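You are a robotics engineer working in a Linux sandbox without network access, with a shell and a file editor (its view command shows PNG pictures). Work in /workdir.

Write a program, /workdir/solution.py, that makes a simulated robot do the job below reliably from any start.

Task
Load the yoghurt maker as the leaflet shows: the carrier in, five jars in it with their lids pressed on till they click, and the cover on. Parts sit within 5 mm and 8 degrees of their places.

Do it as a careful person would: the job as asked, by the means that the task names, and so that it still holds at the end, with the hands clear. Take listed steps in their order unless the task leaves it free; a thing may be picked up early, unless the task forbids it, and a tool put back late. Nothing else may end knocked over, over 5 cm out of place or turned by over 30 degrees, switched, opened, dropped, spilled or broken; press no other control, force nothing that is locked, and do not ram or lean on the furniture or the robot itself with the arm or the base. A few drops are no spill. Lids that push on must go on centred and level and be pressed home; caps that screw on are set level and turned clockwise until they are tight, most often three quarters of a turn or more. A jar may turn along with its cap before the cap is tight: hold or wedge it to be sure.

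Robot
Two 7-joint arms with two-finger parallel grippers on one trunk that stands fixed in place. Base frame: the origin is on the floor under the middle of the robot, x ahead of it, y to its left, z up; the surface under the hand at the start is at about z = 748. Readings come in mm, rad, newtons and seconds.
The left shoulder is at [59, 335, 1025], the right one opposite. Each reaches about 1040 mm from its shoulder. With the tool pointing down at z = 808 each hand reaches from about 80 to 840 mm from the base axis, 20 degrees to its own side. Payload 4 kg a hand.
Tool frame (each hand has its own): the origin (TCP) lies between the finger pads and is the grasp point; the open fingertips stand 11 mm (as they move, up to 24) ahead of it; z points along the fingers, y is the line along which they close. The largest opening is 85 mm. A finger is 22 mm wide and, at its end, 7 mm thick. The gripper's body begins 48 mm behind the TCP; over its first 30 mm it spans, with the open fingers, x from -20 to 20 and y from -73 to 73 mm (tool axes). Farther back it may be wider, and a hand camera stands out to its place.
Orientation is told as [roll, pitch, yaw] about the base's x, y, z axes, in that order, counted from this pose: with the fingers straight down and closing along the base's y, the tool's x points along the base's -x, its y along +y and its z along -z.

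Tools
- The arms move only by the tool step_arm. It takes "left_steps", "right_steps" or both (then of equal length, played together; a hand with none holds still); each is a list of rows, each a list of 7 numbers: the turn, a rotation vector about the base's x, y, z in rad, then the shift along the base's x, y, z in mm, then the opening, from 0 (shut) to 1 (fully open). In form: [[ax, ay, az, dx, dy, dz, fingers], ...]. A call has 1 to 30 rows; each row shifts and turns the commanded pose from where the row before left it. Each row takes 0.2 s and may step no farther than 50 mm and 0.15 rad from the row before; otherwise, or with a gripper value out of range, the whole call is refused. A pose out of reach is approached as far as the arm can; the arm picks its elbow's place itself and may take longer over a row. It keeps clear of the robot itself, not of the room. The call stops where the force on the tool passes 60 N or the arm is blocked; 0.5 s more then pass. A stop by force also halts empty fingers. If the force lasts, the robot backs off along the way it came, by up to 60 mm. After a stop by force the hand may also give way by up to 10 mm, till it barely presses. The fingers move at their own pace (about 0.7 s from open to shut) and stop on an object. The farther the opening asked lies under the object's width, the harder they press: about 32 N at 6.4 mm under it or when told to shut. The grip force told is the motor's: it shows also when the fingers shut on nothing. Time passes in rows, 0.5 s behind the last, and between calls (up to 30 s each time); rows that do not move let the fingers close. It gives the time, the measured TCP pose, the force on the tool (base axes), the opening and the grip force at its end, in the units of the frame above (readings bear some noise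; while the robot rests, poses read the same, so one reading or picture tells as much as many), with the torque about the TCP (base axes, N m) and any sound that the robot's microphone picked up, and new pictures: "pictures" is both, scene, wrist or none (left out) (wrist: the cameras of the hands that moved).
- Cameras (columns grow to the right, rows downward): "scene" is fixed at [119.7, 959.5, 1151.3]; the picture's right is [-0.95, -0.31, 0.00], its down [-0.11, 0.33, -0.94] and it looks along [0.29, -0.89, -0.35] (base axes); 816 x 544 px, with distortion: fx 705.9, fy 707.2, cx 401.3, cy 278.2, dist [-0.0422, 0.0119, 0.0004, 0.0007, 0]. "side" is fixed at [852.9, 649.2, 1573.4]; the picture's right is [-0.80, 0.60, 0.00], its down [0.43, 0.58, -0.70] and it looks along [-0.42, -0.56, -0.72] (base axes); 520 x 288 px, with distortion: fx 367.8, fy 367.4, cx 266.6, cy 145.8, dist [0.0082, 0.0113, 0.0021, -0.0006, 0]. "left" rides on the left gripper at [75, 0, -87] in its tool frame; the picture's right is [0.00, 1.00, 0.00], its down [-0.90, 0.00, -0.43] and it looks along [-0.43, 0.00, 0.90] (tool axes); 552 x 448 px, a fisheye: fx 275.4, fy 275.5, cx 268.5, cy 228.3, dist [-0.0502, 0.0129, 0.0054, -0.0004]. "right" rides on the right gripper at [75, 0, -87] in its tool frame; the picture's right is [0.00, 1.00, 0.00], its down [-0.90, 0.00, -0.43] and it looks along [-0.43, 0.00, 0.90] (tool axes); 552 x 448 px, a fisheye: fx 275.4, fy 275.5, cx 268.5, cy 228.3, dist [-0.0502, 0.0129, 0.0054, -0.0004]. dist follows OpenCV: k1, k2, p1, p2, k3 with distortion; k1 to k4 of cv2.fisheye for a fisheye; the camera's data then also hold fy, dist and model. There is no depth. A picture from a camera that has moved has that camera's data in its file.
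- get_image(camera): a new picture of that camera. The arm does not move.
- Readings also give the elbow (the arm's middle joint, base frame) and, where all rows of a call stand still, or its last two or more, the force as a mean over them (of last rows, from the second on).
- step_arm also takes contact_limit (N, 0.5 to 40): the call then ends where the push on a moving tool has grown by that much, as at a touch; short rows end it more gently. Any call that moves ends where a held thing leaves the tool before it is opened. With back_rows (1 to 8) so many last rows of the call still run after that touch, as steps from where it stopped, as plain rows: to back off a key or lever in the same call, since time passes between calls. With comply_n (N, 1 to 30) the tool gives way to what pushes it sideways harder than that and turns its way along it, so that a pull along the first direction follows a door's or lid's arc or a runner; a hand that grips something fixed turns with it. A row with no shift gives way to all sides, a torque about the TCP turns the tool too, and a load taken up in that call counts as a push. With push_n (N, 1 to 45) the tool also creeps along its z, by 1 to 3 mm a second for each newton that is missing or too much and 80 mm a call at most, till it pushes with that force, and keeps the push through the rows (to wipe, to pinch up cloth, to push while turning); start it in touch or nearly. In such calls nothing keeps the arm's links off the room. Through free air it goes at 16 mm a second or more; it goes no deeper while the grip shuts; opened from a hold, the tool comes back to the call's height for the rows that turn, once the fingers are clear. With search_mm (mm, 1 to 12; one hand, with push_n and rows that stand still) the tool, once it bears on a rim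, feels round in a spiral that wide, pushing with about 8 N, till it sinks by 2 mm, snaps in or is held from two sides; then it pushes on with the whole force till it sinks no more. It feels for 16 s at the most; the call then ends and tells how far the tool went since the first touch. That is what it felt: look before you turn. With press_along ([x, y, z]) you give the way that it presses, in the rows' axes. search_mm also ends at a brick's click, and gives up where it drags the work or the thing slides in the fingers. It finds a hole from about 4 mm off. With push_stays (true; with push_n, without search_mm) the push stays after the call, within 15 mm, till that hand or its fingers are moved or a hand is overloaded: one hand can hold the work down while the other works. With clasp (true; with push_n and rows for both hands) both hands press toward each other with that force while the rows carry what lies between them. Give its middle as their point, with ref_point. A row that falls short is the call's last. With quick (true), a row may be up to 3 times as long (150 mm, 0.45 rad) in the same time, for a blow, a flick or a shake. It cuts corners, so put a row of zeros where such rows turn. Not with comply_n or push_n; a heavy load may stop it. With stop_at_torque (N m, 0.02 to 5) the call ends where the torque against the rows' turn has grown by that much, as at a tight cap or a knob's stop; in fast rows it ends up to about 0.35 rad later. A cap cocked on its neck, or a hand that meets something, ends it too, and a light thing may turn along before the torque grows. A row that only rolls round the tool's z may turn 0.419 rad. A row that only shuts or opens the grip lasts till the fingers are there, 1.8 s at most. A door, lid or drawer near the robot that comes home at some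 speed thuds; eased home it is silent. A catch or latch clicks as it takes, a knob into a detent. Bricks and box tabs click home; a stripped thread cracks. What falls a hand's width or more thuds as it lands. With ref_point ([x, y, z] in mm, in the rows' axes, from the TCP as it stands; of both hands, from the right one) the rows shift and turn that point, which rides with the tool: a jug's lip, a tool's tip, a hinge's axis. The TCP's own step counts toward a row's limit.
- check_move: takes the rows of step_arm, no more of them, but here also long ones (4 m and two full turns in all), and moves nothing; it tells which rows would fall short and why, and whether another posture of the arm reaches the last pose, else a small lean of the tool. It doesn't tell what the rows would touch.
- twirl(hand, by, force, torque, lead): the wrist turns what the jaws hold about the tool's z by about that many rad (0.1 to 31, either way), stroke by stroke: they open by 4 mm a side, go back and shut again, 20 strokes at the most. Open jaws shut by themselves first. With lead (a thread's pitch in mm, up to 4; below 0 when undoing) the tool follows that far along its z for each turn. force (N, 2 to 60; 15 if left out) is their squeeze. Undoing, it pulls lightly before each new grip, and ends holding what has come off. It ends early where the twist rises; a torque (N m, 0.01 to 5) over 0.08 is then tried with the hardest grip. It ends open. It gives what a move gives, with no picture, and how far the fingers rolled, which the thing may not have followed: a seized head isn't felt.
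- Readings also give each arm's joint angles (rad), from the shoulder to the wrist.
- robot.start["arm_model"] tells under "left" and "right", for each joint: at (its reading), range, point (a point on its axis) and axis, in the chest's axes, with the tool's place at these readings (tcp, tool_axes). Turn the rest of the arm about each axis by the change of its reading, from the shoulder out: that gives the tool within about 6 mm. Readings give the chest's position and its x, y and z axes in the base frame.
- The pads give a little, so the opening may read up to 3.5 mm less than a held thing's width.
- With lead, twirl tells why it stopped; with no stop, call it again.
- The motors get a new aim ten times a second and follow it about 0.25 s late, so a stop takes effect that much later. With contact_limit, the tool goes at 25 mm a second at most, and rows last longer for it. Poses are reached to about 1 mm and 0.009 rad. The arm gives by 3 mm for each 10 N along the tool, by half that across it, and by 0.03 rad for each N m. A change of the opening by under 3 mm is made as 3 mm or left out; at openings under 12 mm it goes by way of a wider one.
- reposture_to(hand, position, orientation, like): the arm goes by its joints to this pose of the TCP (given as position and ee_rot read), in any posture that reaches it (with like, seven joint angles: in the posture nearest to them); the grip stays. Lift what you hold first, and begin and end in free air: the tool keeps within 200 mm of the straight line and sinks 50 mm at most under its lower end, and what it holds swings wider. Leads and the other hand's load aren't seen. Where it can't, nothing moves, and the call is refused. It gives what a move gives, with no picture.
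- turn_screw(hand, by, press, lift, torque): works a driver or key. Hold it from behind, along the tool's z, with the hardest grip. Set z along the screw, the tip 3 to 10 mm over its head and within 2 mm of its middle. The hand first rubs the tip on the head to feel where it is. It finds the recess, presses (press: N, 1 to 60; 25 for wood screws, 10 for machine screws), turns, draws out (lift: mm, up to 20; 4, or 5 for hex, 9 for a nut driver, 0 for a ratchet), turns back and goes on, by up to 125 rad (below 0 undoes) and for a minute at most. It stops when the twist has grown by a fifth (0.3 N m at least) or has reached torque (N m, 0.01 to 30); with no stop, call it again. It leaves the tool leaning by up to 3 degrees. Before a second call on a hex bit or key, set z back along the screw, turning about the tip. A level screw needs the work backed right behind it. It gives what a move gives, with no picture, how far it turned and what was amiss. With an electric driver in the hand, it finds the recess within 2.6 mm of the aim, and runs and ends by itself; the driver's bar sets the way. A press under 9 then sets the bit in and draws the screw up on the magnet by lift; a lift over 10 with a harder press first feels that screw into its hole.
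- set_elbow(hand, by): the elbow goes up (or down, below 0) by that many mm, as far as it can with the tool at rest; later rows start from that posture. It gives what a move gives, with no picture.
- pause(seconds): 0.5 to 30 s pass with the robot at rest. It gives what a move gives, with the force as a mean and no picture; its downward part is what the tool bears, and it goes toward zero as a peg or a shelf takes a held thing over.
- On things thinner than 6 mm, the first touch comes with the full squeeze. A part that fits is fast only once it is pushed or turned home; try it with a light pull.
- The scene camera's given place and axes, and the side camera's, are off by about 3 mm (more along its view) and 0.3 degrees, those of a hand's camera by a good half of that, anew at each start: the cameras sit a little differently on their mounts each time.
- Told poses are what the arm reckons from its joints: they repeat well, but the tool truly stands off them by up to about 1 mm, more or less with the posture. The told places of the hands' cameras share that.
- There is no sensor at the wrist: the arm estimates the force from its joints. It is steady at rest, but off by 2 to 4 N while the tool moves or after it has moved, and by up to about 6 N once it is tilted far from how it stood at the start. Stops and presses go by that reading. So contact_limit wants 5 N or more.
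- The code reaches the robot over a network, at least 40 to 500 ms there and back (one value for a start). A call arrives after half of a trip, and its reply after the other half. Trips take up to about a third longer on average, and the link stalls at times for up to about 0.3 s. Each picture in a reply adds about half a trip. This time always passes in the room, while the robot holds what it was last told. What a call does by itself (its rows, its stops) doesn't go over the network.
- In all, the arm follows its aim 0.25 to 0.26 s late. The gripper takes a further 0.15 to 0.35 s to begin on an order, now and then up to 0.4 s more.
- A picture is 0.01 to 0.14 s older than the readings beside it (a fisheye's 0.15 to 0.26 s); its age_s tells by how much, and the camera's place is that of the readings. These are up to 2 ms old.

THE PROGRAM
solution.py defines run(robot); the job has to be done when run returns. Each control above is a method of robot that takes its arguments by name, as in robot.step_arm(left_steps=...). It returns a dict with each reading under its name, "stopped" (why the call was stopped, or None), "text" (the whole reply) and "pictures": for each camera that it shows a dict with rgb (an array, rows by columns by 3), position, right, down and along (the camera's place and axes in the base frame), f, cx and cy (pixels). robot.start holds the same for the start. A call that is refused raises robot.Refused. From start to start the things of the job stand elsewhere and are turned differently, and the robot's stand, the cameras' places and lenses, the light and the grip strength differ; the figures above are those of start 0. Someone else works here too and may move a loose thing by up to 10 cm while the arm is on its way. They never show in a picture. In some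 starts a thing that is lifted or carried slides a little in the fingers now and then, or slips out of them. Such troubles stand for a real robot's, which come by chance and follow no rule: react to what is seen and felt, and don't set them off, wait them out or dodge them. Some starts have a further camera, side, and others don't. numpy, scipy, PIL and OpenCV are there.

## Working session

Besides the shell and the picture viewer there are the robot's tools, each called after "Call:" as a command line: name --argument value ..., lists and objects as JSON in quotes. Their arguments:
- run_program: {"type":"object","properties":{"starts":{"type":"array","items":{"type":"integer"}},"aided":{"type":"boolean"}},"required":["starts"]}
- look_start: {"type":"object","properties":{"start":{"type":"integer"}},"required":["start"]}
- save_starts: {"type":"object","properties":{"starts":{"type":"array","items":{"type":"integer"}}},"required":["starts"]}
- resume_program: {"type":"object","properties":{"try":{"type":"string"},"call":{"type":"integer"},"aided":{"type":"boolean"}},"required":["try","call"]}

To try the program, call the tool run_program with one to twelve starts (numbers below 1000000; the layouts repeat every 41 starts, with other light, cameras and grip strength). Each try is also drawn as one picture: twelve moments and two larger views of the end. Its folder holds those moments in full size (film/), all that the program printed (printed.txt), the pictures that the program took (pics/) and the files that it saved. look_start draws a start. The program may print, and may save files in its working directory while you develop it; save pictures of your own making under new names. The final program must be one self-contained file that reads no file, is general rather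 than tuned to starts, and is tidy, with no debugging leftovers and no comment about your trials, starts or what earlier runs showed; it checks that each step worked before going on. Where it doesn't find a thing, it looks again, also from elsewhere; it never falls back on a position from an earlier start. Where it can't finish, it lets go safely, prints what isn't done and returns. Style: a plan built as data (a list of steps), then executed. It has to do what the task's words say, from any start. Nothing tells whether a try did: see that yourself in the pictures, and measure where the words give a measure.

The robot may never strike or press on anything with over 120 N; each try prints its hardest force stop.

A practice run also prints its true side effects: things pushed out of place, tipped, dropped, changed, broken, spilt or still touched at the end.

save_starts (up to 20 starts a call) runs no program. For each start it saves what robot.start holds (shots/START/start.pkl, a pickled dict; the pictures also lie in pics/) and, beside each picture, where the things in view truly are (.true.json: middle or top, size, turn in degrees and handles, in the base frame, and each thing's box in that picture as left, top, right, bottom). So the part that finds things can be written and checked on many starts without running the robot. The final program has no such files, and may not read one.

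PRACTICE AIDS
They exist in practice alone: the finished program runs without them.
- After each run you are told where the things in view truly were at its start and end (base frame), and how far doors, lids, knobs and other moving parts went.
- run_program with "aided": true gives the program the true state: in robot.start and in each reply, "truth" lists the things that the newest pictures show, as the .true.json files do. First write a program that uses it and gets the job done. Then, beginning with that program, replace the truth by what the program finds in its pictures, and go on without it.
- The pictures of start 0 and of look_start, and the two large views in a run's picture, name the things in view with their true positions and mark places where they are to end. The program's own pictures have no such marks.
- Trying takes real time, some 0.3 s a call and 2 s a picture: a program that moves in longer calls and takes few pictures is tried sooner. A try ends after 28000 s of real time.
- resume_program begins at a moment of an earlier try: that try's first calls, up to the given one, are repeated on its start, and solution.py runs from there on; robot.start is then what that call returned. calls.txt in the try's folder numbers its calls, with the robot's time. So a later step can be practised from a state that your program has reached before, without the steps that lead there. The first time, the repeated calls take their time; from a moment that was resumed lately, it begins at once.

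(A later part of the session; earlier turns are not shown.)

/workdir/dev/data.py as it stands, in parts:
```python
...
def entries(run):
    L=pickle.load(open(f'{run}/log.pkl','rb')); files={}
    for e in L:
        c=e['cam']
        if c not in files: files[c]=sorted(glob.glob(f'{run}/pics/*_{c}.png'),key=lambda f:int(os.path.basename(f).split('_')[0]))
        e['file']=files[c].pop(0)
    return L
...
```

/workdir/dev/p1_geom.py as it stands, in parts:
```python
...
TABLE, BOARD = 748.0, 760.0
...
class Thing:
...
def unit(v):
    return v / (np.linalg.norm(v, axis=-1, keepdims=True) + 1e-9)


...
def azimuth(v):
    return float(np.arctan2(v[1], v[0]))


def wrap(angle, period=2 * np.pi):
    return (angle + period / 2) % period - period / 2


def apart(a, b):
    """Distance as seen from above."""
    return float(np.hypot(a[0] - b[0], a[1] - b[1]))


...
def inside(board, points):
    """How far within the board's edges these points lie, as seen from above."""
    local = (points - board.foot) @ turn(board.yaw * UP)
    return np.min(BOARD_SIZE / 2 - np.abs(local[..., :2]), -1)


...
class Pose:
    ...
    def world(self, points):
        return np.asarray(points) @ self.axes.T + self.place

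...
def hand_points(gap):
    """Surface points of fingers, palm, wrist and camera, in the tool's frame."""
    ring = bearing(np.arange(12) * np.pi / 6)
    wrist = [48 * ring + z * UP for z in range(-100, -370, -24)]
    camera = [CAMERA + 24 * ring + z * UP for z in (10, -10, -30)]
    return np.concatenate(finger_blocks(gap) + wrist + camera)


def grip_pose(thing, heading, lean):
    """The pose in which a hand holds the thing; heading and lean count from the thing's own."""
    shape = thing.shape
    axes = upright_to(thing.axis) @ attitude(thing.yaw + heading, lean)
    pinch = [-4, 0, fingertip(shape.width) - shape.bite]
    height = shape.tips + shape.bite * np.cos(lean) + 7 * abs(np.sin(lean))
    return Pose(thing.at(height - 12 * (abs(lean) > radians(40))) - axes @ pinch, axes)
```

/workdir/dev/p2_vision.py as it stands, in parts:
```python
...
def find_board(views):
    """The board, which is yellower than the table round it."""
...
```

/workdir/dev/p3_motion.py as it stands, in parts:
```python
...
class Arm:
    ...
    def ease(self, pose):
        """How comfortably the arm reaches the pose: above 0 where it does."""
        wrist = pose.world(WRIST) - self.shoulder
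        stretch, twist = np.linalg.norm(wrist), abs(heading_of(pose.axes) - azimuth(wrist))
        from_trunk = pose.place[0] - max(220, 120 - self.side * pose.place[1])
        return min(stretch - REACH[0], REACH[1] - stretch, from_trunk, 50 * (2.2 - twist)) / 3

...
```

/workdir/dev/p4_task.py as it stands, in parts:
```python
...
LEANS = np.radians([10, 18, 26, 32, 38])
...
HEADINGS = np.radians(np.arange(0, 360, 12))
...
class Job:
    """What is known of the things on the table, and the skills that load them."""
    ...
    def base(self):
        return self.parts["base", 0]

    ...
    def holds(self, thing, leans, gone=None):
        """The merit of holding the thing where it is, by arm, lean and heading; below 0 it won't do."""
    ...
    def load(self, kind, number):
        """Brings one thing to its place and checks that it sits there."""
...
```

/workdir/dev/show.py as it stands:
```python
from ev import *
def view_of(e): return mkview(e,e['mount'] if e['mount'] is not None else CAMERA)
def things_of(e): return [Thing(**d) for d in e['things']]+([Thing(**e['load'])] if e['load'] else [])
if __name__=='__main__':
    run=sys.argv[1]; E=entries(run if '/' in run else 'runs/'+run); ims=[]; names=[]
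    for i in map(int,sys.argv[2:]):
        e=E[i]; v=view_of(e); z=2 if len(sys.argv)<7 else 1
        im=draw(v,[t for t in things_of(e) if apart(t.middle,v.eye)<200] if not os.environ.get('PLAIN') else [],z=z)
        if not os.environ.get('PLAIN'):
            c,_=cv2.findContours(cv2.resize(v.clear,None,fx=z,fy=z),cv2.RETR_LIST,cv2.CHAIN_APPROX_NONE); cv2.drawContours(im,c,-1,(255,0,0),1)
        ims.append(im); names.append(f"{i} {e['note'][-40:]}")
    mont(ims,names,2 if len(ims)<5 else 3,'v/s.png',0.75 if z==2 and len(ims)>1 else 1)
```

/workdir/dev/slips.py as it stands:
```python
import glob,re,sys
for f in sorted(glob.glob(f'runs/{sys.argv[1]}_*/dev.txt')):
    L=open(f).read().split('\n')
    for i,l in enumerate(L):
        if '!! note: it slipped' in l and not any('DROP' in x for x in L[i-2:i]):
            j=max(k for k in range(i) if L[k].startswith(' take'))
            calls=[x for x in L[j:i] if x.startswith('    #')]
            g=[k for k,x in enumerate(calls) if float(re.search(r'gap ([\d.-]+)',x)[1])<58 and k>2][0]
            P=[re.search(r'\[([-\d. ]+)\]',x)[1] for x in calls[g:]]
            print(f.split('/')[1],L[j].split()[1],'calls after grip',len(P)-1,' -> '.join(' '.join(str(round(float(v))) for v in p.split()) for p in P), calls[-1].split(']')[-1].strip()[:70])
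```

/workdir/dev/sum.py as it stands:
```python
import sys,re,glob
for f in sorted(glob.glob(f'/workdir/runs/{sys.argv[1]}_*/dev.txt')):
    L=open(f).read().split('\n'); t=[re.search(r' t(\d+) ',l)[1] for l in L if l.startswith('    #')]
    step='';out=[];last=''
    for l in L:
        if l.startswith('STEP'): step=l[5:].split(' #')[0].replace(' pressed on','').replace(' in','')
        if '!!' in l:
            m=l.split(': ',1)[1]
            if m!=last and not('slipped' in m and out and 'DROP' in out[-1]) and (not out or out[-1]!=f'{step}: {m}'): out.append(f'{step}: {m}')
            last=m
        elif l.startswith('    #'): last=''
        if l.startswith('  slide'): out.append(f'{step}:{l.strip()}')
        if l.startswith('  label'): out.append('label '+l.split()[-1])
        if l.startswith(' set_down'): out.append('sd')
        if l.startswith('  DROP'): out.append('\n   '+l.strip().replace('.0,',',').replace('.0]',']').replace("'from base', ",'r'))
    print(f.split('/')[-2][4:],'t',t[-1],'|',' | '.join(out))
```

Call:
run_program --starts '[72,73,74,75,76,77,37,38,39,22,23,24]' --aided true

```text
start 72: the program ran to its end; ended at 723 s after 395 calls; force stops 0; side effects: none; picture: runs/015_start72/film.png
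truly, at the start (base frame, mm): yoghurt maker base middle [693.0, 65.0, 789.0], turned -91.0 degrees; jar carrier middle [699.0, -215.0, 785.0], turned 25.0 degrees; yoghurt jar middle [513.0, 548.0, 774.0], turned -4.0 degrees; yoghurt jar middle [519.0, 186.0, 794.0], turned 15.0 degrees; yoghurt jar middle [515.0, 388.0, 794.0], turned -31.0 degrees; yoghurt jar middle [484.0, 30.0, 794.0], turned 136.0 degrees; yoghurt jar middle [522.0, 108.0, 794.0], turned -91.0 degrees; maker cover middle [697.0, 330.0, 801.0], turned -91.0 degrees; yoghurt lid middle [500.0, -139.0, 767.0], turned 112.0 degrees; yoghurt lid middle [519.0, -57.0, 767.0], turned -91.0 degrees; yoghurt lid middle [481.0, -386.0, 755.0], turned -149.0 degrees; yoghurt lid middle [516.0, -223.0, 767.0], turned -91.0 degrees; yoghurt lid middle [515.0, -306.0, 767.0], turned -91.0 degrees; bamboo board middle [643.0, 66.0, 754.0], turned -91.0 degrees
truly, at the end (base frame, mm): yoghurt maker base middle [693.0, 65.0, 789.0], turned -91.0 degrees; jar carrier middle [692.0, 64.0, 827.0], turned 54.0 degrees; yoghurt jar middle [630.0, 65.0, 816.0], turned -107.0 degrees; yoghurt jar middle [672.0, 4.0, 816.0], turned 4.0 degrees; yoghurt jar middle [742.0, 27.0, 816.0], turned -139.0 degrees; yoghurt jar middle [742.0, 102.0, 816.0], turned 160.0 degrees; yoghurt jar middle [673.0, 122.0, 816.0], turned -151.0 degrees; maker cover middle [693.0, 65.0, 851.0], turned -114.0 degrees; yoghurt lid middle [742.0, 27.0, 849.0], turned 124.0 degrees; yoghurt lid middle [673.0, 122.0, 848.0], turned -116.0 degrees; yoghurt lid middle [630.0, 65.0, 848.0], turned -64.0 degrees; yoghurt lid middle [672.0, 4.0, 848.0], turned -91.0 degrees; yoghurt lid middle [742.0, 102.0, 848.0], turned -91.0 degrees

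start 73: the program ran to its end; ended at 751 s after 395 calls; force stops 0; side effects: none; picture: runs/015_start73/film.png
truly, at the start (base frame, mm): yoghurt maker base middle [635.0, 76.0, 789.0], turned -91.0 degrees; jar carrier middle [650.0, -222.0, 785.0], turned -172.0 degrees; yoghurt jar middle [461.0, 561.0, 775.0], turned 5.0 degrees; yoghurt jar middle [469.0, 368.0, 794.0], turned -91.0 degrees; yoghurt jar middle [431.0, 285.0, 794.0], turned -171.0 degrees; yoghurt jar middle [465.0, 202.0, 794.0], turned -91.0 degrees; yoghurt jar middle [463.0, 119.0, 794.0], turned -91.0 degrees; maker cover middle [640.0, 340.0, 801.0], turned -91.0 degrees; yoghurt lid middle [462.0, 37.0, 767.0], turned -91.0 degrees; yoghurt lid middle [460.0, -46.0, 767.0], turned -91.0 degrees; yoghurt lid middle [458.0, -129.0, 767.0], turned -91.0 degrees; yoghurt lid middle [484.0, -250.0, 767.0], turned -22.0 degrees; yoghurt lid middle [475.0, -368.0, 762.0], turned 6.0 degrees; bamboo board middle [585.0, 77.0, 754.0], turned -91.0 degrees
truly, at the end (base frame, mm): yoghurt maker base middle [635.0, 76.0, 789.0], turned -91.0 degrees; jar carrier middle [634.0, 76.0, 827.0], turned -160.0 degrees; yoghurt jar middle [573.0, 75.0, 816.0], turned -1.0 degrees; yoghurt jar middle [684.0, 114.0, 816.0], turned -90.0 degrees; yoghurt jar middle [614.0, 135.0, 816.0], turned 83.0 degrees; yoghurt jar middle [616.0, 17.0, 816.0], turned -78.0 degrees; yoghurt jar middle [685.0, 42.0, 816.0], turned -55.0 degrees; maker cover middle [635.0, 76.0, 851.0], turned -115.0 degrees; yoghurt lid middle [614.0, 135.0, 848.0], turned -150.0 degrees; yoghurt lid middle [616.0, 17.0, 848.0], turned -103.0 degrees; yoghurt lid middle [685.0, 42.0, 848.0], turned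 -139.0 degrees; yoghurt lid middle [684.0, 114.0, 848.0], turned -22.0 degrees; yoghurt lid middle [573.0, 75.0, 848.0], turned 145.0 degrees

start 74: the program ran to its end; ended at 828 s after 392 calls; force stops 0; side effects: none; picture: runs/015_start74/film.png
truly, at the start (base frame, mm): yoghurt maker base middle [600.0, 64.0, 789.0], turned -89.0 degrees; jar carrier middle [607.0, -191.0, 785.0], turned -89.0 degrees; yoghurt jar middle [451.0, 547.0, 775.0], turned 174.0 degrees; yoghurt jar middle [382.0, 341.0, 794.0], turned 164.0 degrees; yoghurt jar middle [425.0, 268.0, 794.0], turned -89.0 degrees; yoghurt jar middle [426.0, 185.0, 794.0], turned -89.0 degrees; yoghurt jar middle [427.0, 102.0, 794.0], turned -89.0 degrees; maker cover middle [597.0, 329.0, 801.0], turned -89.0 degrees; yoghurt lid middle [411.0, 28.0, 767.0], turned -10.0 degrees; yoghurt lid middle [429.0, -63.0, 767.0], turned -89.0 degrees; yoghurt lid middle [430.0, -146.0, 767.0], turned -89.0 degrees; yoghurt lid middle [404.0, -301.0, 767.0], turned -34.0 degrees; yoghurt lid middle [507.0, -338.0, 767.0], turned 98.0 degrees; bamboo board middle [550.0, 63.0, 754.0], turned -89.0 degrees
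truly, at the end (base frame, mm): yoghurt maker base middle [600.0, 64.0, 789.0], turned -89.0 degrees; jar carrier middle [600.0, 65.0, 827.0], turned -89.0 degrees; yoghurt jar middle [538.0, 64.0, 816.0], turned 165.0 degrees; yoghurt jar middle [580.0, 123.0, 816.0], turned 177.0 degrees; yoghurt jar middle [582.0, 5.0, 816.0], turned -136.0 degrees; yoghurt jar middle [650.0, 102.0, 816.0], turned 20.0 degrees; yoghurt jar middle [652.0, 29.0, 816.0], turned -40.0 degrees; maker cover middle [600.0, 64.0, 851.0], turned -114.0 degrees; yoghurt lid middle [580.0, 123.0, 848.0], turned 16.0 degrees; yoghurt lid middle [582.0, 5.0, 848.0], turned -100.0 degrees; yoghurt lid middle [652.0, 29.0, 848.0], turned -76.0 degrees; yoghurt lid middle [538.0, 64.0, 848.0], turned -22.0 degrees; yoghurt lid middle [650.0, 102.0, 849.0], turned 98.0 degrees

start 75: the program ran to its end; ended at 731 s after 369 calls; force stops 0; side effects: none; picture: runs/015_start75/film.png
truly, at the start (base frame, mm): yoghurt maker base middle [653.0, 140.0, 789.0], turned -90.0 degrees; jar carrier middle [658.0, -115.0, 785.0], turned -90.0 degrees; yoghurt jar middle [481.0, 512.0, 794.0], turned -90.0 degrees; yoghurt jar middle [481.0, 429.0, 794.0], turned -90.0 degrees; yoghurt jar middle [476.0, 357.0, 794.0], turned -12.0 degrees; yoghurt jar middle [481.0, 263.0, 794.0], turned -90.0 degrees; yoghurt jar middle [481.0, 180.0, 794.0], turned -90.0 degrees; maker cover middle [653.0, 405.0, 801.0], turned -90.0 degrees; yoghurt lid middle [481.0, 98.0, 767.0], turned -90.0 degrees; yoghurt lid middle [481.0, 15.0, 767.0], turned -90.0 degrees; yoghurt lid middle [456.0, -65.0, 767.0], turned 4.0 degrees; yoghurt lid middle [517.0, -156.0, 767.0], turned 1.0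 degrees; yoghurt lid middle [506.0, -314.0, 755.0], turned 22.0 degrees; bamboo board middle [603.0, 140.0, 754.0], turned -90.0 degrees
truly, at the end (base frame, mm): yoghurt maker base middle [653.0, 140.0, 789.0], turned -90.0 degrees; jar carrier middle [655.0, 140.0, 827.0], turned -90.0 degrees; yoghurt jar middle [593.0, 140.0, 816.0], turned 120.0 degrees; yoghurt jar middle [704.0, 104.0, 816.0], turned 150.0 degrees; yoghurt jar middle [636.0, 199.0, 816.0], turned -120.0 degrees; yoghurt jar middle [634.0, 81.0, 816.0], turned -87.0 degrees; yoghurt jar middle [704.0, 176.0, 816.0], turned -6.0 degrees; maker cover middle [654.0, 140.0, 851.0], turned -117.0 degrees; yoghurt lid middle [636.0, 199.0, 848.0], turned -161.0 degrees; yoghurt lid middle [704.0, 176.0, 848.0], turned -54.0 degrees; yoghurt lid middle [634.0, 81.0, 848.0], turned 87.0 degrees; yoghurt lid middle [704.0, 104.0, 848.0], turned 13.0 degrees; yoghurt lid middle [593.0, 140.0, 848.0], turned -31.0 degrees

start 76: the program ran to its end; ended at 797 s after 451 calls; force stops 0; side effects: none; picture: runs/015_start76/film.png
truly, at the start (base frame, mm): yoghurt maker base middle [591.0, 89.0, 789.0], turned -91.0 degrees; jar carrier middle [593.0, -166.0, 785.0], turned -91.0 degrees; yoghurt jar middle [523.0, 533.0, 788.0], turned -60.0 degrees; yoghurt jar middle [431.0, 364.0, 794.0], turned -34.0 degrees; yoghurt jar middle [394.0, 534.0, 788.0], turned 46.0 degrees; yoghurt jar middle [386.0, 229.0, 794.0], turned 3.0 degrees; yoghurt jar middle [419.0, 132.0, 794.0], turned -91.0 degrees; maker cover middle [594.0, 354.0, 801.0], turned -91.0 degrees; yoghurt lid middle [418.0, 50.0, 767.0], turned -91.0 degrees; yoghurt lid middle [417.0, -33.0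, 767.0], turned -91.0 degrees; yoghurt lid middle [372.0, -117.0, 767.0], turned 38.0 degrees; yoghurt lid middle [450.0, -207.0, 767.0], turned -98.0 degrees; yoghurt lid middle [417.0, -342.0, 764.0], turned -71.0 degrees; bamboo board middle [541.0, 90.0, 754.0], turned -91.0 degrees
truly, at the end (base frame, mm): yoghurt maker base middle [591.0, 89.0, 789.0], turned -91.0 degrees; jar carrier middle [590.0, 89.0, 827.0], turned -91.0 degrees; yoghurt jar middle [574.0, 149.0, 816.0], turned -155.0 degrees; yoghurt jar middle [640.0, 52.0, 816.0], turned -35.0 degrees; yoghurt jar middle [529.0, 91.0, 816.0], turned -18.0 degrees; yoghurt jar middle [568.0, 29.0, 816.0], turned -57.0 degrees; yoghurt jar middle [641.0, 124.0, 816.0], turned -79.0 degrees; maker cover middle [591.0, 89.0, 851.0], turned -117.0 degrees; yoghurt lid middle [568.0, 29.0, 848.0], turned -43.0 degrees; yoghurt lid middle [640.0, 52.0, 848.0], turned -114.0 degrees; yoghurt lid middle [574.0, 149.0, 848.0], turned 63.0 degrees; yoghurt lid middle [641.0, 124.0, 848.0], turned -15.0 degrees; yoghurt lid middle [529.0, 91.0, 848.0], turned 67.0 degrees

start 77: the program ran to its end; ended at 813 s after 449 calls; force stops 0; side effects: none; picture: runs/015_start77/film.png
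truly, at the start (base frame, mm): yoghurt maker base middle [594.0, 143.0, 789.0], turned -88.0 degrees; jar carrier middle [608.0, -112.0, 785.0], turned -88.0 degrees; yoghurt jar middle [378.0, 581.0, 788.0], turned -31.0 degrees; yoghurt jar middle [475.0, 627.0, 774.0], turned 4.0 degrees; yoghurt jar middle [393.0, 422.0, 794.0], turned 69.0 degrees; yoghurt jar middle [408.0, 252.0, 794.0], turned -112.0 degrees; yoghurt jar middle [421.0, 177.0, 794.0], turned -88.0 degrees; maker cover middle [585.0, 407.0, 801.0], turned -88.0 degrees; yoghurt lid middle [424.0, 95.0, 767.0], turned -88.0 degrees; yoghurt lid middle [427.0, 12.0, 767.0], turned -88.0 degrees; yoghurt lid middle [395.0, -242.0, 767.0], turned 163.0 degrees; yoghurt lid middle [389.0, -157.0, 767.0], turned -4.0 degrees; yoghurt lid middle [507.0, -288.0, 765.0], turned 148.0 degrees; bamboo board middle [544.0, 141.0, 754.0], turned -88.0 degrees
truly, at the end (base frame, mm): yoghurt maker base middle [594.0, 143.0, 789.0], turned -88.0 degrees; jar carrier middle [594.0, 142.0, 827.0], turned -87.0 degrees; yoghurt jar middle [572.0, 199.0, 816.0], turned -160.0 degrees; yoghurt jar middle [532.0, 138.0, 816.0], turned -84.0 degrees; yoghurt jar middle [642.0, 180.0, 816.0], turned 168.0 degrees; yoghurt jar middle [579.0, 81.0, 816.0], turned -169.0 degrees; yoghurt jar middle [646.0, 109.0, 816.0], turned -49.0 degrees; maker cover middle [594.0, 143.0, 851.0], turned -122.0 degrees; yoghurt lid middle [579.0, 82.0, 849.0], turned -97.0 degrees; yoghurt lid middle [646.0, 109.0, 848.0], turned -86.0 degrees; yoghurt lid middle [642.0, 180.0, 848.0], turned -146.0 degrees; yoghurt lid middle [572.0, 199.0, 848.0], turned -1.0 degrees; yoghurt lid middle [532.0, 138.0, 848.0], turned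 -143.0 degrees

start 37: the program ran to its end; ended at 886 s after 487 calls; force stops 0; side effects: none; picture: runs/015_start37/film.png
truly, at the start (base frame, mm): yoghurt maker base middle [696.0, -20.0, 789.0], turned -91.0 degrees; jar carrier middle [679.0, -291.0, 785.0], turned -9.0 degrees; yoghurt jar middle [484.0, 367.0, 794.0], turned 92.0 degrees; yoghurt jar middle [493.0, 287.0, 794.0], turned 21.0 degrees; yoghurt jar middle [527.0, 189.0, 794.0], turned -91.0 degrees; yoghurt jar middle [538.0, 101.0, 794.0], turned 124.0 degrees; yoghurt jar middle [525.0, 23.0, 794.0], turned -91.0 degrees; maker cover middle [699.0, 276.0, 801.0], turned -100.0 degrees; yoghurt lid middle [523.0, -59.0, 767.0], turned -91.0 degrees; yoghurt lid middle [467.0, -391.0, 767.0], turned 46.0 degrees; yoghurt lid middle [521.0, -225.0, 767.0], turned -91.0 degrees; yoghurt lid middle [520.0, -308.0, 767.0], turned -91.0 degrees; yoghurt lid middle [529.0, -531.0, 755.0], turned 174.0 degrees; bamboo board middle [646.0, -19.0, 754.0], turned -91.0 degrees
truly, at the end (base frame, mm): yoghurt maker base middle [696.0, -20.0, 789.0], turned -91.0 degrees; jar carrier middle [696.0, -20.0, 827.0], turned -19.0 degrees; yoghurt jar middle [634.0, -19.0, 816.0], turned 91.0 degrees; yoghurt jar middle [744.0, -58.0, 816.0], turned 8.0 degrees; yoghurt jar middle [677.0, 38.0, 816.0], turned -120.0 degrees; yoghurt jar middle [745.0, 16.0, 816.0], turned 80.0 degrees; yoghurt jar middle [676.0, -78.0, 816.0], turned -56.0 degrees; maker cover middle [695.0, -19.0, 851.0], turned -125.0 degrees; yoghurt lid middle [677.0, 38.0, 848.0], turned -116.0 degrees; yoghurt lid middle [634.0, -19.0, 848.0], turned 174.0 degrees; yoghurt lid middle [745.0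, 16.0, 848.0], turned -68.0 degrees; yoghurt lid middle [744.0, -58.0, 848.0], turned 15.0 degrees; yoghurt lid middle [676.0, -78.0, 848.0], turned -138.0 degrees
jar 1 in: it slipped out of the fingers
jar 3 in: it slipped out of the fingers
lid 5 pressed on: there is no way to hold the lid

start 38: the program ran to its end; ended at 776 s after 394 calls; force stops 0; side effects: none; picture: runs/015_start38/film.png
truly, at the start (base frame, mm): yoghurt maker base middle [651.0, -5.0, 789.0], turned -90.0 degrees; jar carrier middle [658.0, -260.0, 785.0], turned -90.0 degrees; yoghurt jar middle [541.0, 465.0, 774.0], turned 175.0 degrees; yoghurt jar middle [492.0, 292.0, 794.0], turned 21.0 degrees; yoghurt jar middle [477.0, 200.0, 794.0], turned -90.0 degrees; yoghurt jar middle [478.0, 117.0, 794.0], turned -90.0 degrees; yoghurt jar middle [478.0, 34.0, 794.0], turned -90.0 degrees; maker cover middle [648.0, 260.0, 801.0], turned -90.0 degrees; yoghurt lid middle [479.0, -48.0, 767.0], turned -90.0 degrees; yoghurt lid middle [480.0, -131.0, 767.0], turned -90.0 degrees; yoghurt lid middle [565.0, -422.0, 767.0], turned -163.0 degrees; yoghurt lid middle [481.0, -297.0, 767.0], turned -90.0 degrees; yoghurt lid middle [473.0, -394.0, 767.0], turned -53.0 degrees; bamboo board middle [601.0, -5.0, 754.0], turned -90.0 degrees; yoghurt maker leaflet middle [911.0, 30.0, 881.0], turned -97.0 degrees
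truly, at the end (base frame, mm): yoghurt maker base middle [651.0, -5.0, 789.0], turned -90.0 degrees; jar carrier middle [652.0, -5.0, 827.0], turned -88.0 degrees; yoghurt jar middle [590.0, -8.0, 816.0], turned 12.0 degrees; yoghurt jar middle [631.0, 54.0, 816.0], turned 11.0 degrees; yoghurt jar middle [701.0, 34.0, 816.0], turned -75.0 degrees; yoghurt jar middle [704.0, -39.0, 816.0], turned -64.0 degrees; yoghurt jar middle [636.0, -64.0, 816.0], turned -63.0 degrees; maker cover middle [651.0, -4.0, 851.0], turned -112.0 degrees; yoghurt lid middle [631.0, 54.0, 848.0], turned -123.0 degrees; yoghurt lid middle [704.0, -39.0, 848.0], turned -75.0 degrees; yoghurt lid middle [590.0, -8.0, 848.0], turned 175.0 degrees; yoghurt lid middle [701.0, 34.0, 848.0], turned -99.0 degrees; yoghurt lid middle [636.0, -65.0, 849.0], turned -27.0 degrees

start 39: the program ran to its end; ended at 1093 s after 525 calls; force stops 0; side effects: none; picture: runs/015_start39/film.png
truly, at the start (base frame, mm): yoghurt maker base middle [544.0, 5.0, 789.0], turned -90.0 degrees; jar carrier middle [545.0, -262.0, 785.0], turned 173.0 degrees; yoghurt jar middle [337.0, 488.0, 774.0], turned 5.0 degrees; yoghurt jar middle [329.0, 329.0, 794.0], turned -54.0 degrees; yoghurt jar middle [373.0, 212.0, 794.0], turned -90.0 degrees; yoghurt jar middle [373.0, 129.0, 794.0], turned -90.0 degrees; yoghurt jar middle [330.0, 39.0, 794.0], turned 15.0 degrees; maker cover middle [546.0, 270.0, 801.0], turned -90.0 degrees; yoghurt lid middle [372.0, -36.0, 767.0], turned -90.0 degrees; yoghurt lid middle [329.0, -208.0, 767.0], turned 84.0 degrees; yoghurt lid middle [408.0, -474.0, 755.0], turned 93.0 degrees; yoghurt lid middle [371.0, -285.0, 767.0], turned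 -90.0 degrees; yoghurt lid middle [323.0, -372.0, 767.0], turned 72.0 degrees; bamboo board middle [494.0, 5.0, 754.0], turned -90.0 degrees; yoghurt maker leaflet middle [799.0, -17.0, 881.0], turned -89.0 degrees
truly, at the end (base frame, mm): yoghurt maker base middle [544.0, 5.0, 789.0], turned -90.0 degrees; jar carrier middle [545.0, 6.0, 827.0], turned -162.0 degrees; yoghurt jar middle [482.0, 5.0, 816.0], turned -105.0 degrees; yoghurt jar middle [525.0, -54.0, 816.0], turned -80.0 degrees; yoghurt jar middle [594.0, -31.0, 816.0], turned 174.0 degrees; yoghurt jar middle [597.0, 43.0, 816.0], turned -114.0 degrees; yoghurt jar middle [525.0, 65.0, 816.0], turned -98.0 degrees; maker cover middle [544.0, 6.0, 851.0], turned -103.0 degrees; yoghurt lid middle [597.0, 43.0, 848.0], turned -66.0 degrees; yoghurt lid middle [482.0, 5.0, 848.0], turned 131.0 degrees; yoghurt lid middle [594.0, -31.0, 848.0], turned 116.0 degrees; yoghurt lid middle [525.0, -54.0, 848.0], turned -21.0 degrees; yoghurt lid middle [525.0, 65.0, 848.0], turned 158.0 degrees
jar 5 in: the arm does not get there

start 22: the program ran to its end; ended at 742 s after 394 calls; force stops 0; side effects: none; picture: runs/015_start22/film.png
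truly, at the start (base frame, mm): yoghurt maker base middle [635.0, 113.0, 789.0], turned -90.0 degrees; jar carrier middle [630.0, -165.0, 785.0], turned 95.0 degrees; yoghurt jar middle [541.0, 560.0, 787.0], turned -79.0 degrees; yoghurt jar middle [450.0, 501.0, 794.0], turned 149.0 degrees; yoghurt jar middle [463.0, 319.0, 794.0], turned -90.0 degrees; yoghurt jar middle [463.0, 236.0, 794.0], turned -90.0 degrees; yoghurt jar middle [463.0, 153.0, 794.0], turned -90.0 degrees; maker cover middle [635.0, 378.0, 801.0], turned -90.0 degrees; yoghurt lid middle [463.0, 71.0, 767.0], turned -90.0 degrees; yoghurt lid middle [463.0, -12.0, 767.0], turned -90.0 degrees; yoghurt lid middle [463.0, -95.0, 767.0], turned -90.0 degrees; yoghurt lid middle [479.0, -188.0, 767.0], turned 7.0 degrees; yoghurt lid middle [514.0, -327.0, 762.0], turned 36.0 degrees; bamboo board middle [585.0, 113.0, 754.0], turned -90.0 degrees
truly, at the end (base frame, mm): yoghurt maker base middle [635.0, 113.0, 789.0], turned -90.0 degrees; jar carrier middle [636.0, 113.0, 827.0], turned 128.0 degrees; yoghurt jar middle [573.0, 111.0, 816.0], turned 150.0 degrees; yoghurt jar middle [685.0, 151.0, 816.0], turned -150.0 degrees; yoghurt jar middle [613.0, 172.0, 816.0], turned 163.0 degrees; yoghurt jar middle [618.0, 52.0, 816.0], turned -88.0 degrees; yoghurt jar middle [688.0, 79.0, 816.0], turned -66.0 degrees; maker cover middle [634.0, 113.0, 851.0], turned -116.0 degrees; yoghurt lid middle [613.0, 172.0, 848.0], turned -160.0 degrees; yoghurt lid middle [618.0, 52.0, 848.0], turned -88.0 degrees; yoghurt lid middle [685.0, 151.0, 848.0], turned -113.0 degrees; yoghurt lid middle [688.0, 79.0, 848.0], turned 21.0 degrees; yoghurt lid middle [573.0, 111.0, 848.0], turned 160.0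 degrees

start 23: the program ran to its end; ended at 618 s after 341 calls; force stops 0; side effects: none; picture: runs/015_start23/film.png
truly, at the start (base frame, mm): yoghurt maker base middle [540.0, 90.0, 789.0], turned -90.0 degrees; jar carrier middle [547.0, -282.0, 785.0], turned -168.0 degrees; yoghurt jar middle [355.0, 470.0, 794.0], turned -157.0 degrees; yoghurt jar middle [343.0, 558.0, 782.0], turned 117.0 degrees; yoghurt jar middle [351.0, 306.0, 794.0], turned 102.0 degrees; yoghurt jar middle [361.0, 153.0, 794.0], turned -96.0 degrees; yoghurt jar middle [341.0, 41.0, 794.0], turned -75.0 degrees; maker cover middle [550.0, 453.0, 801.0], turned 107.0 degrees; yoghurt lid middle [514.0, -81.0, 767.0], turned -48.0 degrees; yoghurt lid middle [368.0, -35.0, 767.0], turned -90.0 degrees; yoghurt lid middle [368.0, -118.0, 767.0], turned -90.0 degrees; yoghurt lid middle [606.0, -78.0, 767.0], turned 98.0 degrees; yoghurt lid middle [369.0, -262.0, 767.0], turned -19.0 degrees; bamboo board middle [490.0, 90.0, 754.0], turned -90.0 degrees
truly, at the end (base frame, mm): yoghurt maker base middle [540.0, 90.0, 789.0], turned -90.0 degrees; jar carrier middle [540.0, 91.0, 827.0], turned -160.0 degrees; yoghurt jar middle [521.0, 148.0, 816.0], turned 45.0 degrees; yoghurt jar middle [589.0, 130.0, 816.0], turned 71.0 degrees; yoghurt jar middle [478.0, 88.0, 816.0], turned 19.0 degrees; yoghurt jar middle [523.0, 30.0, 816.0], turned -106.0 degrees; yoghurt jar middle [593.0, 55.0, 816.0], turned -111.0 degrees; maker cover middle [540.0, 91.0, 851.0], turned 71.0 degrees; yoghurt lid middle [521.0, 148.0, 849.0], turned -118.0 degrees; yoghurt lid middle [593.0, 55.0, 848.0], turned -77.0 degrees; yoghurt lid middle [589.0, 130.0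, 848.0], turned -91.0 degrees; yoghurt lid middle [523.0, 30.0, 848.0], turned 136.0 degrees; yoghurt lid middle [478.0, 88.0, 848.0], turned -29.0 degrees

start 24: the program ran to its end; ended at 828 s after 419 calls; force stops 0; side effects: none; picture: runs/015_start24/film.png
truly, at the start (base frame, mm): yoghurt maker base middle [686.0, 144.0, 789.0], turned -90.0 degrees; jar carrier middle [719.0, -87.0, 785.0], turned -91.0 degrees; yoghurt jar middle [598.0, 593.0, 787.0], turned 21.0 degrees; yoghurt jar middle [488.0, 533.0, 794.0], turned -103.0 degrees; yoghurt jar middle [515.0, 351.0, 794.0], turned -90.0 degrees; yoghurt jar middle [479.0, 266.0, 794.0], turned 45.0 degrees; yoghurt jar middle [495.0, 183.0, 794.0], turned -179.0 degrees; maker cover middle [688.0, 409.0, 801.0], turned -90.0 degrees; yoghurt lid middle [514.0, 103.0, 767.0], turned -90.0 degrees; yoghurt lid middle [513.0, 20.0, 767.0], turned -90.0 degrees; yoghurt lid middle [480.0, -62.0, 767.0], turned 95.0 degrees; yoghurt lid middle [472.0, -151.0, 767.0], turned -44.0 degrees; yoghurt lid middle [479.0, -275.0, 764.0], turned -174.0 degrees; bamboo board middle [636.0, 144.0, 754.0], turned -90.0 degrees
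truly, at the end (base frame, mm): yoghurt maker base middle [686.0, 144.0, 789.0], turned -90.0 degrees; jar carrier middle [685.0, 142.0, 827.0], turned -91.0 degrees; yoghurt jar middle [624.0, 144.0, 816.0], turned 1.0 degrees; yoghurt jar middle [735.0, 179.0, 816.0], turned -127.0 degrees; yoghurt jar middle [665.0, 82.0, 816.0], turned -90.0 degrees; yoghurt jar middle [667.0, 201.0, 816.0], turned 33.0 degrees; yoghurt jar middle [733.0, 106.0, 816.0], turned -179.0 degrees; maker cover middle [686.0, 143.0, 851.0], turned -105.0 degrees; yoghurt lid middle [665.0, 82.0, 848.0], turned -78.0 degrees; yoghurt lid middle [735.0, 179.0, 848.0], turned -19.0 degrees; yoghurt lid middle [733.0, 106.0, 848.0], turned 83.0 degrees; yoghurt lid middle [667.0, 201.0, 848.0], turned 16.0 degrees; yoghurt lid middle [623.0, 144.0, 849.0], turned 124.0 degrees
```

```bash
cd /workdir && python3 dev/sum.py 015 | cut -c1-250; python3 dev/slips.py 015; ls runs/015_start37; grep -n "STEP lid 5" -A400 runs/015_start37/dev.txt | grep -v "    #" | cut -c1-150 | head -40
```

```text
start22 t 742 | label 1.0 | sd | sd
start23 t 618 | label 2.0
start24 t 828 | label 0.0 | sd | sd | sd
start37 t 886 | label 0.0 | jar 1: it slipped out of the fingers | jar 3: it slipped out of the fingers | sd | lid 2:slide 3.1 | sd
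start38 t 776 | label 2.0 | sd | sd
start39 t 1093 | label 0.0 | sd | sd | sd | jar 5: the arm does not get there | sd | lid 2:slide -0.1 | lid 2:slide 0.7 | lid 2:slide 1.0 | sd | sd
start72 t 723 | label 1.0 | sd | sd
start73 t 751 | label 2.0 | sd | sd
start74 t 828 | label 0.0 | sd | sd
start75 t 731 | label 0.0 | sd
start76 t 797 | label 1.0 | sd | sd | sd | sd
start77 t 813 | label 1.0 | sd | sd | sd | sd
015_start37 jar calls after grip 1 535 97 821 -> 535 97 947 stopped in row 6 (right hand): the held thing left the tool thud
015_start37 jar calls after grip 1 527 189 821 -> 527 189 922 stopped in row 5 (left hand): the held thing left the tool
calls.txt
dev.txt
film
film.png
log.pkl
pics
printed.txt
solution.py
452:STEP lid 5 pressed on #376
458-  examined lid [-0.41 -0.01 0.91] err [-1.5 -0.6 -0.4] tilt 24/25
459- recover
460- free_hands
473-  stock cover [699 275 760] s0.73 err [0.3 -1.5 -0.5] tilt 0/0
474-  stock lid [469 -392 760] s0.78 err [-1.1 -0.4 -0.5] tilt 24/25
475-  stock base [694 -21 760] s0.84 err [-1.8 -0.6 0.0] tilt 0/0 yaw 0.0
476-  stock carrier [693 -22 802] s0.00 err [-2.7 -1.6 0.0] tilt 0/0 yaw -0.2
477-  stock jar [746 15 782] s0.00 err [0.9 -0.6 0.0] tilt 0/0
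478-  stock jar [743 -58 782] s0.00 err [-0.5 -0.3 0.0] tilt 0/0
479-  stock jar [676 38 782] s0.00 err [-0.7 0.1 0.0] tilt 0/0
480-  stock jar [674 -79 782] s0.00 err [-1.4 -1.1 0.0] tilt 0/0
481-  stock jar [631 -20 782] s0.00 err [-1.9 -1.1 0.0] tilt 0/0
482-  stock lid [746 16 841] s0.00 err [0.8 0.2 0.5] tilt 0/0
483-  stock lid [744 -59 841] s0.00 err [0.4 -0.6 0.5] tilt 0/0
484-  stock lid [678 38 841] s0.00 err [0.5 0.2 -0.5] tilt 0/0
485-  stock lid [675 -79 841] s0.00 err [-1.4 -0.7 -0.5] tilt 0/0
486:STEP lid 5 pressed on #405
491-  examined lid [-0.41 -0.00 0.91] err [-2.2 0.2 -0.5] tilt 24/25
494- take lid right lean 18 take -108 give -36 merit 1.2 from [468 -391 760] to [519 -376 760]
496-  fit confirm<take lid pic98 s0.75 moved [-0.3 -1.1 0.0] err [-2.5 -0.9 -0.5] tilt 24/25
500-  fit confirm<take lid pic99 s0.79 moved [-0.9 0.2 0.0] err [-3.4 -0.7 -0.5] tilt 24/25
504- set_down
509-  let go at [520.7 -375.1 760.1]
516-  fit confirm<load jar pic100 s0.85 moved [0.0 -0.1 0.0] err [-1.8 -1.2 0.0] tilt 0/0
517- take lid right lean 38 take -60 give -1 merit 11.2 from [521 -375 760] to [631 -20 841]
519-  fit confirm<take lid pic101 s0.75 moved [-0.9 -1.8 0.0] err [-3.2 -1.9 0.5] tilt 0/0
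523-  fit confirm<take lid pic102 s0.72 moved [-0.1 1.3 0.0] err [-3.3 -0.6 0.5] tilt 0/0
527- seat
533-  let go at [630.9 -19.7 840.3]
538-  fit confirm<load lid pic103 s0.51 moved [1.7 0.4 0.0] err [-1.1 -1.8 -0.5] tilt 0/0
539- press
548-STEP cover on #462
552-  fit confirm<load base pic104 s0.92 moved [1.0 0.6 0.7] err [-0.8 0.0 0.7] tilt 0/0 yaw -0.0
553- take cover left lean 26 take -0 give -25 merit 14.5 from [699 275 760] to [695 -20 810]
555-  fit confirm<take cover pic105 s0.80 moved [0.5 1.5 -0.2] err [0.8 0.0 -0.7] tilt 0/0
559-  fit confirm<take cover pic106 s0.78 moved [0.2 0.3 0.7] err [1.0 0.3 0.2] tilt 0/0
563- seat
569-  let go at [696.1 -20.2 810.0]
574-  fit confirm<load cover pic107 s0.72 moved [-0.5 0.0 2.2] err [-0.3 -0.9 1.7] tilt 0/0
```

```bash
cd /workdir && grep -n "does not get there" -B14 runs/015_start39/dev.txt | cut -c1-210 | head -24; grep "^ take\|examined" runs/015_start39/dev.txt | sed -n 1,14p
```

```text
244- take jar right lean 38 take 59 give 0 merit 8.3 from [414 125 760] to [482 6 782]
245-    #215 t486 step r n9  [411.4 119.0 902.3] F[-1 -1 4] gap 85.3 q[0.7 0.5 -0.3 2.0 1.9 0.0 -1.7]  
246-  fit confirm<take jar pic50 s0.84 moved [0.0 0.5 0.0] err [-0.5 -0.1 0.0] tilt 0/0
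247-    #217 t488 step r n1  [411.6 118.8 902.5] F[-1 -1 4] gap 69.9 q[0.7 0.5 -0.3 2.0 1.9 0.0 -1.7]  
248-    #218 t489 step r n2  [410.8 120.5 902.5] F[-1 -1 4] gap 69.9 q[0.7 0.5 -0.3 2.0 1.9 0.0 -1.7]  
249-    #219 t493 step r n17 {'contact_limit': 10} [410.5 120.1 821.3] F[-2 1 3] gap 69.9 q[0.4 0.8 -0.7 2.1 2.3 0.4 -1.9]  
250-  fit confirm<take jar pic51 s0.53 moved [0.4 -0.3 0.0] err [-0.1 -0.4 0.0] tilt 0/0
251-    #221 t495 step r n2  [411.7 121.1 820.7] F[-3 -1 3] gap 69.9 q[0.4 0.8 -0.7 2.1 2.3 0.4 -1.9]  
252-    #222 t497 step r n1  [411.8 120.7 820.7] F[-2 -1 4] gap 53.1 q[0.4 0.8 -0.7 2.1 2.3 0.4 -1.9]  
253-    #223 t499 step r n6  [411.9 121.2 946.0] F[-1 -1 1] gap 53.1 q[1.0 0.4 0.2 2.0 2.1 -0.2 -2.0]  
254- seat
255-    #224 t501 step r n9  [454.7 41.7 945.4] F[-2 4 1] gap 53.1 q[1.8 0.7 1.2 2.0 2.2 -0.4 -2.8]  
256-    #225 t502 step r n4  [455.0 41.8 945.9] F[-2 4 1] gap 53.1 q[1.8 0.7 1.2 2.0 2.2 -0.4 -2.8]  
257-    #226 t503 step r n4  [455.0 41.8 945.9] F[-2 4 1] gap 53.1 q[1.8 0.7 1.2 2.0 2.2 -0.4 -2.8]  
258:  !! move: the arm does not get there
259:  !! seat: the arm does not get there
 take carrier right lean 18 take 23 give 48 merit 14.6 from [545 -263 760] to [544 5 802]
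 take jar right lean 18 take 60 give 36 merit 14.7 from [371 129 760] to [595 42 782]
 take jar right lean 10 take 48 give -48 merit 11.3 from [372 211 760] to [594 -30 782]
  examined jar [0.00 0.00 1.00] err [-0.4 -0.2 0.0] tilt 0/0
 take jar left lean 18 take -96 give 72 merit 1.5 from [329 329 760] to [376 306 760]
 take jar left lean 10 take 72 give -120 merit 8.4 from [375 307 760] to [526 -54 782]
  examined jar [0.00 0.00 1.00] err [0.2 1.1 0.0] tilt 0/0
 take jar right lean 18 take 84 give 48 merit 14.5 from [330 40 760] to [374 66 760]
 take jar left lean 26 take 12 give -60 merit 14.1 from [374 67 760] to [525 65 782]
  examined jar [-0.10 0.99 0.00] err [0.5 -0.2 1.0] tilt 90/90
 take jar left lean 62 take 108 give 24 merit 8.4 from [341 454 775] to [415 126 760]
 take jar right lean 38 take 59 give 0 merit 8.3 from [414 125 760] to [482 6 782]
 take jar right lean 38 take 36 give 0 merit 8.8 from [414 125 760] to [482 5 782]
 take lid right lean 10 take 12 give 36 merit 11.7 from [372 -37 760] to [596 43 841]
```

```bash
cd /workdir && cat > dev/t23.py <<'EOF'
from show import *
E=entries('runs/015_start37')
class R: start=pickle.load(open('shots/0/start.pkl','rb'))
j=Job(R); S=[e for e in E if 'scan' in e['note']][:8]; j.board=find_board([view_of(e) for e in S]); print(j.board.foot,j.board.yaw)
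e=[e for e in E if 'examine' in e['note']][-1]; T=things_of(e)
lid=Thing('lid',np.array([468,-391,760.]),unit(np.array([-.41,0,.91])),np.pi); j.loose=[t for t in T if apart(t.foot,lid.foot)>20]+[lid]
np.set_printoptions(linewidth=250)
print(inside(j.board,lid.middle)); print(np.degrees(wrap(HEADINGS+lid.yaw)).round().astype(int))
print(j.holds(lid,LEANS)[1].clip(-9).round().astype(int))
for h in (0,6,12,15):
  p=grip_pose(lid,HEADINGS[h],LEANS[0]); P=p.world(hand_points(73)); fl=np.where(inside(j.board,P)>-4,BOARD,TABLE); i=np.argmin(P[:,2]-fl); print(h,P[i].round(1),j.arms[1].ease(p),inside(j.board,P[i]))
EOF
python3 dev/t23.py; sed -n 453,458p runs/015_start37/dev.txt | cut -c1-120; PLAIN=1 python3 dev/show.py 015_start37 98 99
```

```text
[645.40883648 -19.49072358 760.        ] -0.0182248090716596
-3.48405491720456
[-180 -168 -156 -144 -132 -120 -108  -96  -84  -72  -60  -48  -36  -24  -12    0   12   24   36   48   60   72   84   96  108  120  132  144  156  168]
[[-9 -9 -9 -9 -9 -9 -9 -9 -9 -9 -9 -9 -9 -9 -9 -9 -9 -9 -9 -9 -9 -9 -9 -1 -9 -9 -9 -9 -9 -9]
 [-9 -9 -9 -9 -9 -9  1 -9 -9 -9 -9 -9 -9 -9 -9 -9 -9 -9 -9 -9 -9 -9 -1 -1 -9 -9 -9 -9 -9 -9]
 [-9 -9 -9 -9 -9 -9  1 -1 -9 -9 -9 -9 -9 -9 -9 -9 -9 -9 -9 -9 -9 -1 -1 -9 -9 -9 -9 -9 -9 -9]
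 [-9 -9 -9 -9 -9 -9 -9 -1 -9 -9 -9 -9 -9 -9 -9 -9 -9 -9 -9 -9 -9 -1 -1 -9 -9 -9 -9 -9 -9 -9]
 [-9 -9 -9 -9 -9 -9 -9 -1 -1 -9 -9 -9 -9 -9 -9 -9 -9 -9 -9 -9 -1 -1 -1 -9 -9 -9 -9 -9 -9 -9]]
0 [ 472.2 -434.5  769.5] -12.843492098181756 1.9022194702860702
6 [ 429.6 -370.3  750.3] -2.4577977884450966 -39.38442650643523
12 [ 436.2 -421.7  753.3] -20.90741767462261 -31.864215511735125
15 [ 467.2 -434.5  769.4] -22.24494683806239 -0.5682678390229228
    #377 t695 step r n1  [671.6 -83.2 902.8] F[2 -3 -0] gap 85.1 q[-0.3 0.9 -0.8 1.5 0.2 0.4 0.7]  
    #378 t698 step r n11  [398.1 -313.8 900.4] F[1 1 1] gap 85.1 q[-0.2 0.3 -0.4 2.1 0.1 0.8 0.2]  
    #380 t700 step r n5  [502.4 -392.7 900.0] F[2 -2 -1] gap 85.1 q[-0.3 0.5 -0.2 1.7 0.1 0.9 0.0]  
    #382 t702 step r n5  [397.5 -472.0 900.7] F[1 -1 -1] gap 85.1 q[-0.5 0.3 -0.1 2.0 0.0 0.8 -0.1]  
    #384 t704 step r n7  [332.4 -320.9 900.7] F[2 -2 1] gap 85.1 q[0.3 0.1 0.3 2.3 -0.1 0.7 -1.2]  
  examined lid [-0.41 -0.01 0.91] err [-1.5 -0.6 -0.4] tilt 24/25
```

View /workdir/v/s.png

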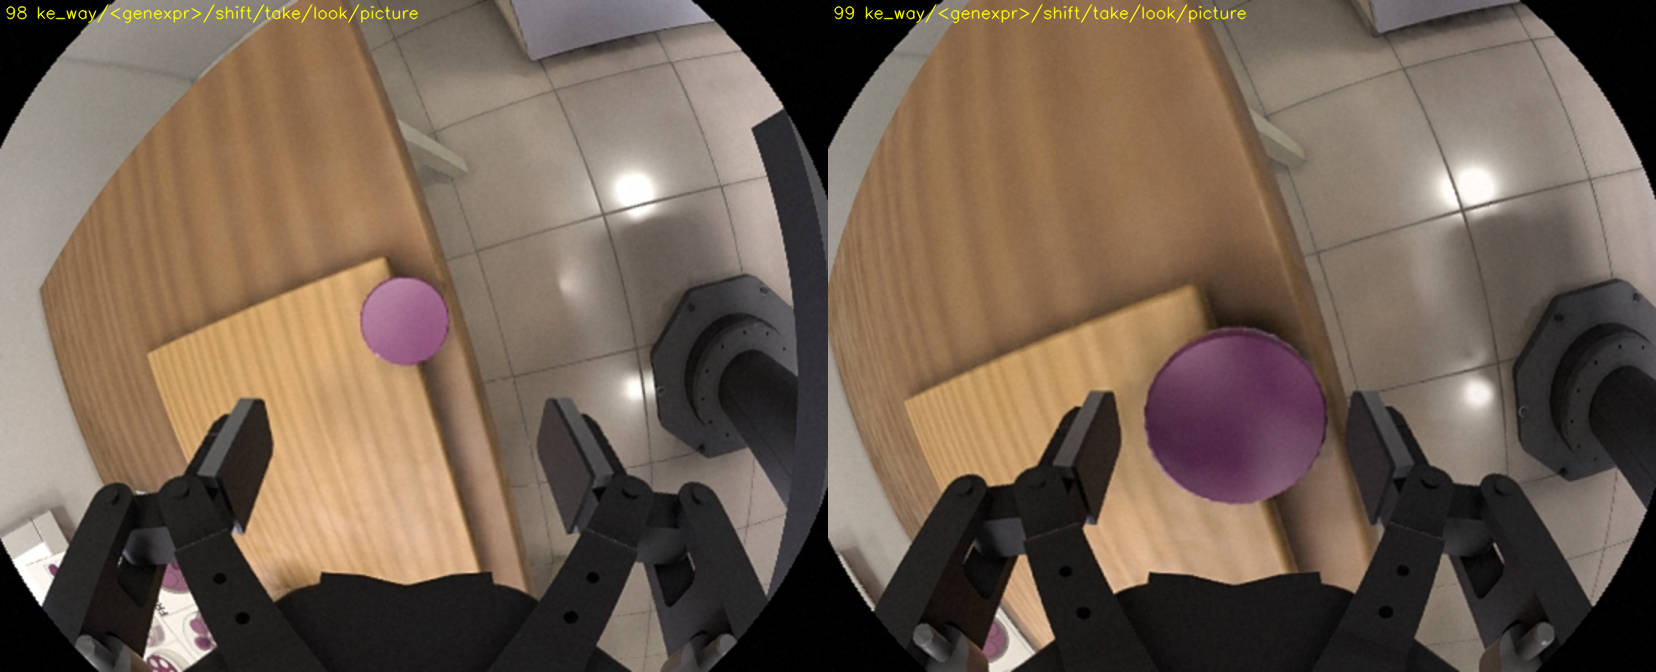

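```bash
cd /workdir && grep -v "    #" runs/014_start36/dev.txt | grep -A400 DROP | grep -v "stock" | cut -c1-130 | head -8; cat > dev/t24.py <<'EOF'
from show import *
import sys
class R: start=pickle.load(open('shots/0/start.pkl','rb'))
def job(run):
    E=entries('runs/'+run); j=Job(R); S=[e for e in E if 'scan' in e['note']][:8]; j.board=find_board([view_of(e) for e in S])
    e=[e for e in E if 'examine' in e['note']][-1]; T=things_of(e); j.loose=T; j.parts['base',0]=[t for t in T if t.kind=='base'][0]; T.remove(j.base)
    return j,E,e
if __name__=='__main__':
  np.set_printoptions(linewidth=250)
  j,E,e=job(sys.argv[1]); t=min([t for t in j.loose if t.tilt>.3],key=lambda t:apart(t.middle,j.base.foot)); t.yaw=azimuth(t.axis)
  print(t,np.degrees(t.tilt),[(x['centre'],x['tilt']) for x in e['truth'] if apart(x['centre'],t.middle)<20])
  L=np.radians([-48,-26,-10,10,26,38,50,62,70,90]); H=j.holds(t,L)
  for l,r in zip(np.degrees(L),H.max(0)): print(round(l),r.clip(-9).round().astype(int))
EOF
python3 dev/t24.py 014_start36
```

```text
  DROP jar share 0.97 ([656.0, 176.0, 827.0], 53, 'from base', 71)
  !! note: it slipped out of the fingers
  !! seat: it slipped out of the fingers
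 recover
 free_hands
STEP jar 2 in #147
  examined jar [0.76 -0.19 0.62] err [-0.7 0.0 0.1] tilt 52/53
 recover
Thing(kind='jar', foot=array([628.77765582, 182.12406728, 807.38586964]), axis=array([ 0.78285305, -0.18418171,  0.59432163]), yaw=-0.2310676625076679, support=np.float64(0.6601709508664899), misses=0) 53.535712049013085 [([656.0, 176.0, 827.0], 53)]
-48 [-9 -9 -9 -9 -9 -9 -9 -9 -9 -9 -9 -9 -9 -9 -9 -9 -9 -9 -9 -9 -9 -9 -9 -9 -9 -9 -9 -9 -9 -9]
-26 [-9 -9 -9 -9 -9 -9 -9 -9 -9 -9 -9 -9 -9 -9 -9 -9 -9 -9 -9 -9 -9 -9 -9 -9 -9 -9 -9 -9 -9 -9]
-10 [-9 -9 -9 -9 -9 -9 -9 -9 -9 -9 -9 -9 -9 -9 -9 -9 -9 -9 -9 -9 -9 -9 -9 -9 -9 -9 -9 -9 -9 -9]
10 [-9 -9 -9 -9 -9 -9 -9 -9 -9 -9 -9 -9 -9 -9 -9 -9 -9 -9 -9 -9 -9 -9 -9 -9 -9 -9 -9 -9 -9 -9]
26 [-9 -9 -9 -9 -9 -9 -9 -9 -9 -9 -9 -9 -9 -9 -9 -9 -9 -9 -9 -9 -9 -9 -9 -9 -9 -9 -9 -9 -9 -9]
38 [-9 -9 -9 -9 -9 -9 -9 -9 -9 -9 -9 -9 -9 -9 -9 -9 -9 -9 -9 -9 -9 -9 -9 -9 -9 -9 -9 -9 -9 -9]
50 [-2 -6 -9 -9 -9 -9 -9 -9 -9 -9 -9 -9 -9 -9 -9 -9 -9 -9 -9 -9 -9 -9 -9 -9 -9 -9 -9 -9 -4 -1]
62 [-2 -5 -9 -9 -9 -9 -9 -9 -9 -9 -9 -9 -9 -9 -9 -9 -9 -9 -9 -9 -9 -9 -9 -9 -9 -9 -4 -4 -2  0]
70 [-1 -5 -9 -9 -9 -9 -9 -9 -9 -9 -9 -9 -9 -9 -9 -9 -9 -9 -9 -9 -9 -9 -9 -9 -9 -4 -3 -3 -2  0]
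90 [-2 -5 -9 -9 -9 -9 -9 -9 -1 -1 -9 -9 -9 -9 -9 -9 -9 -9 -9 -9 -9 -9 -9 -9 -4 -4 -3 -3 -3 -1]
```

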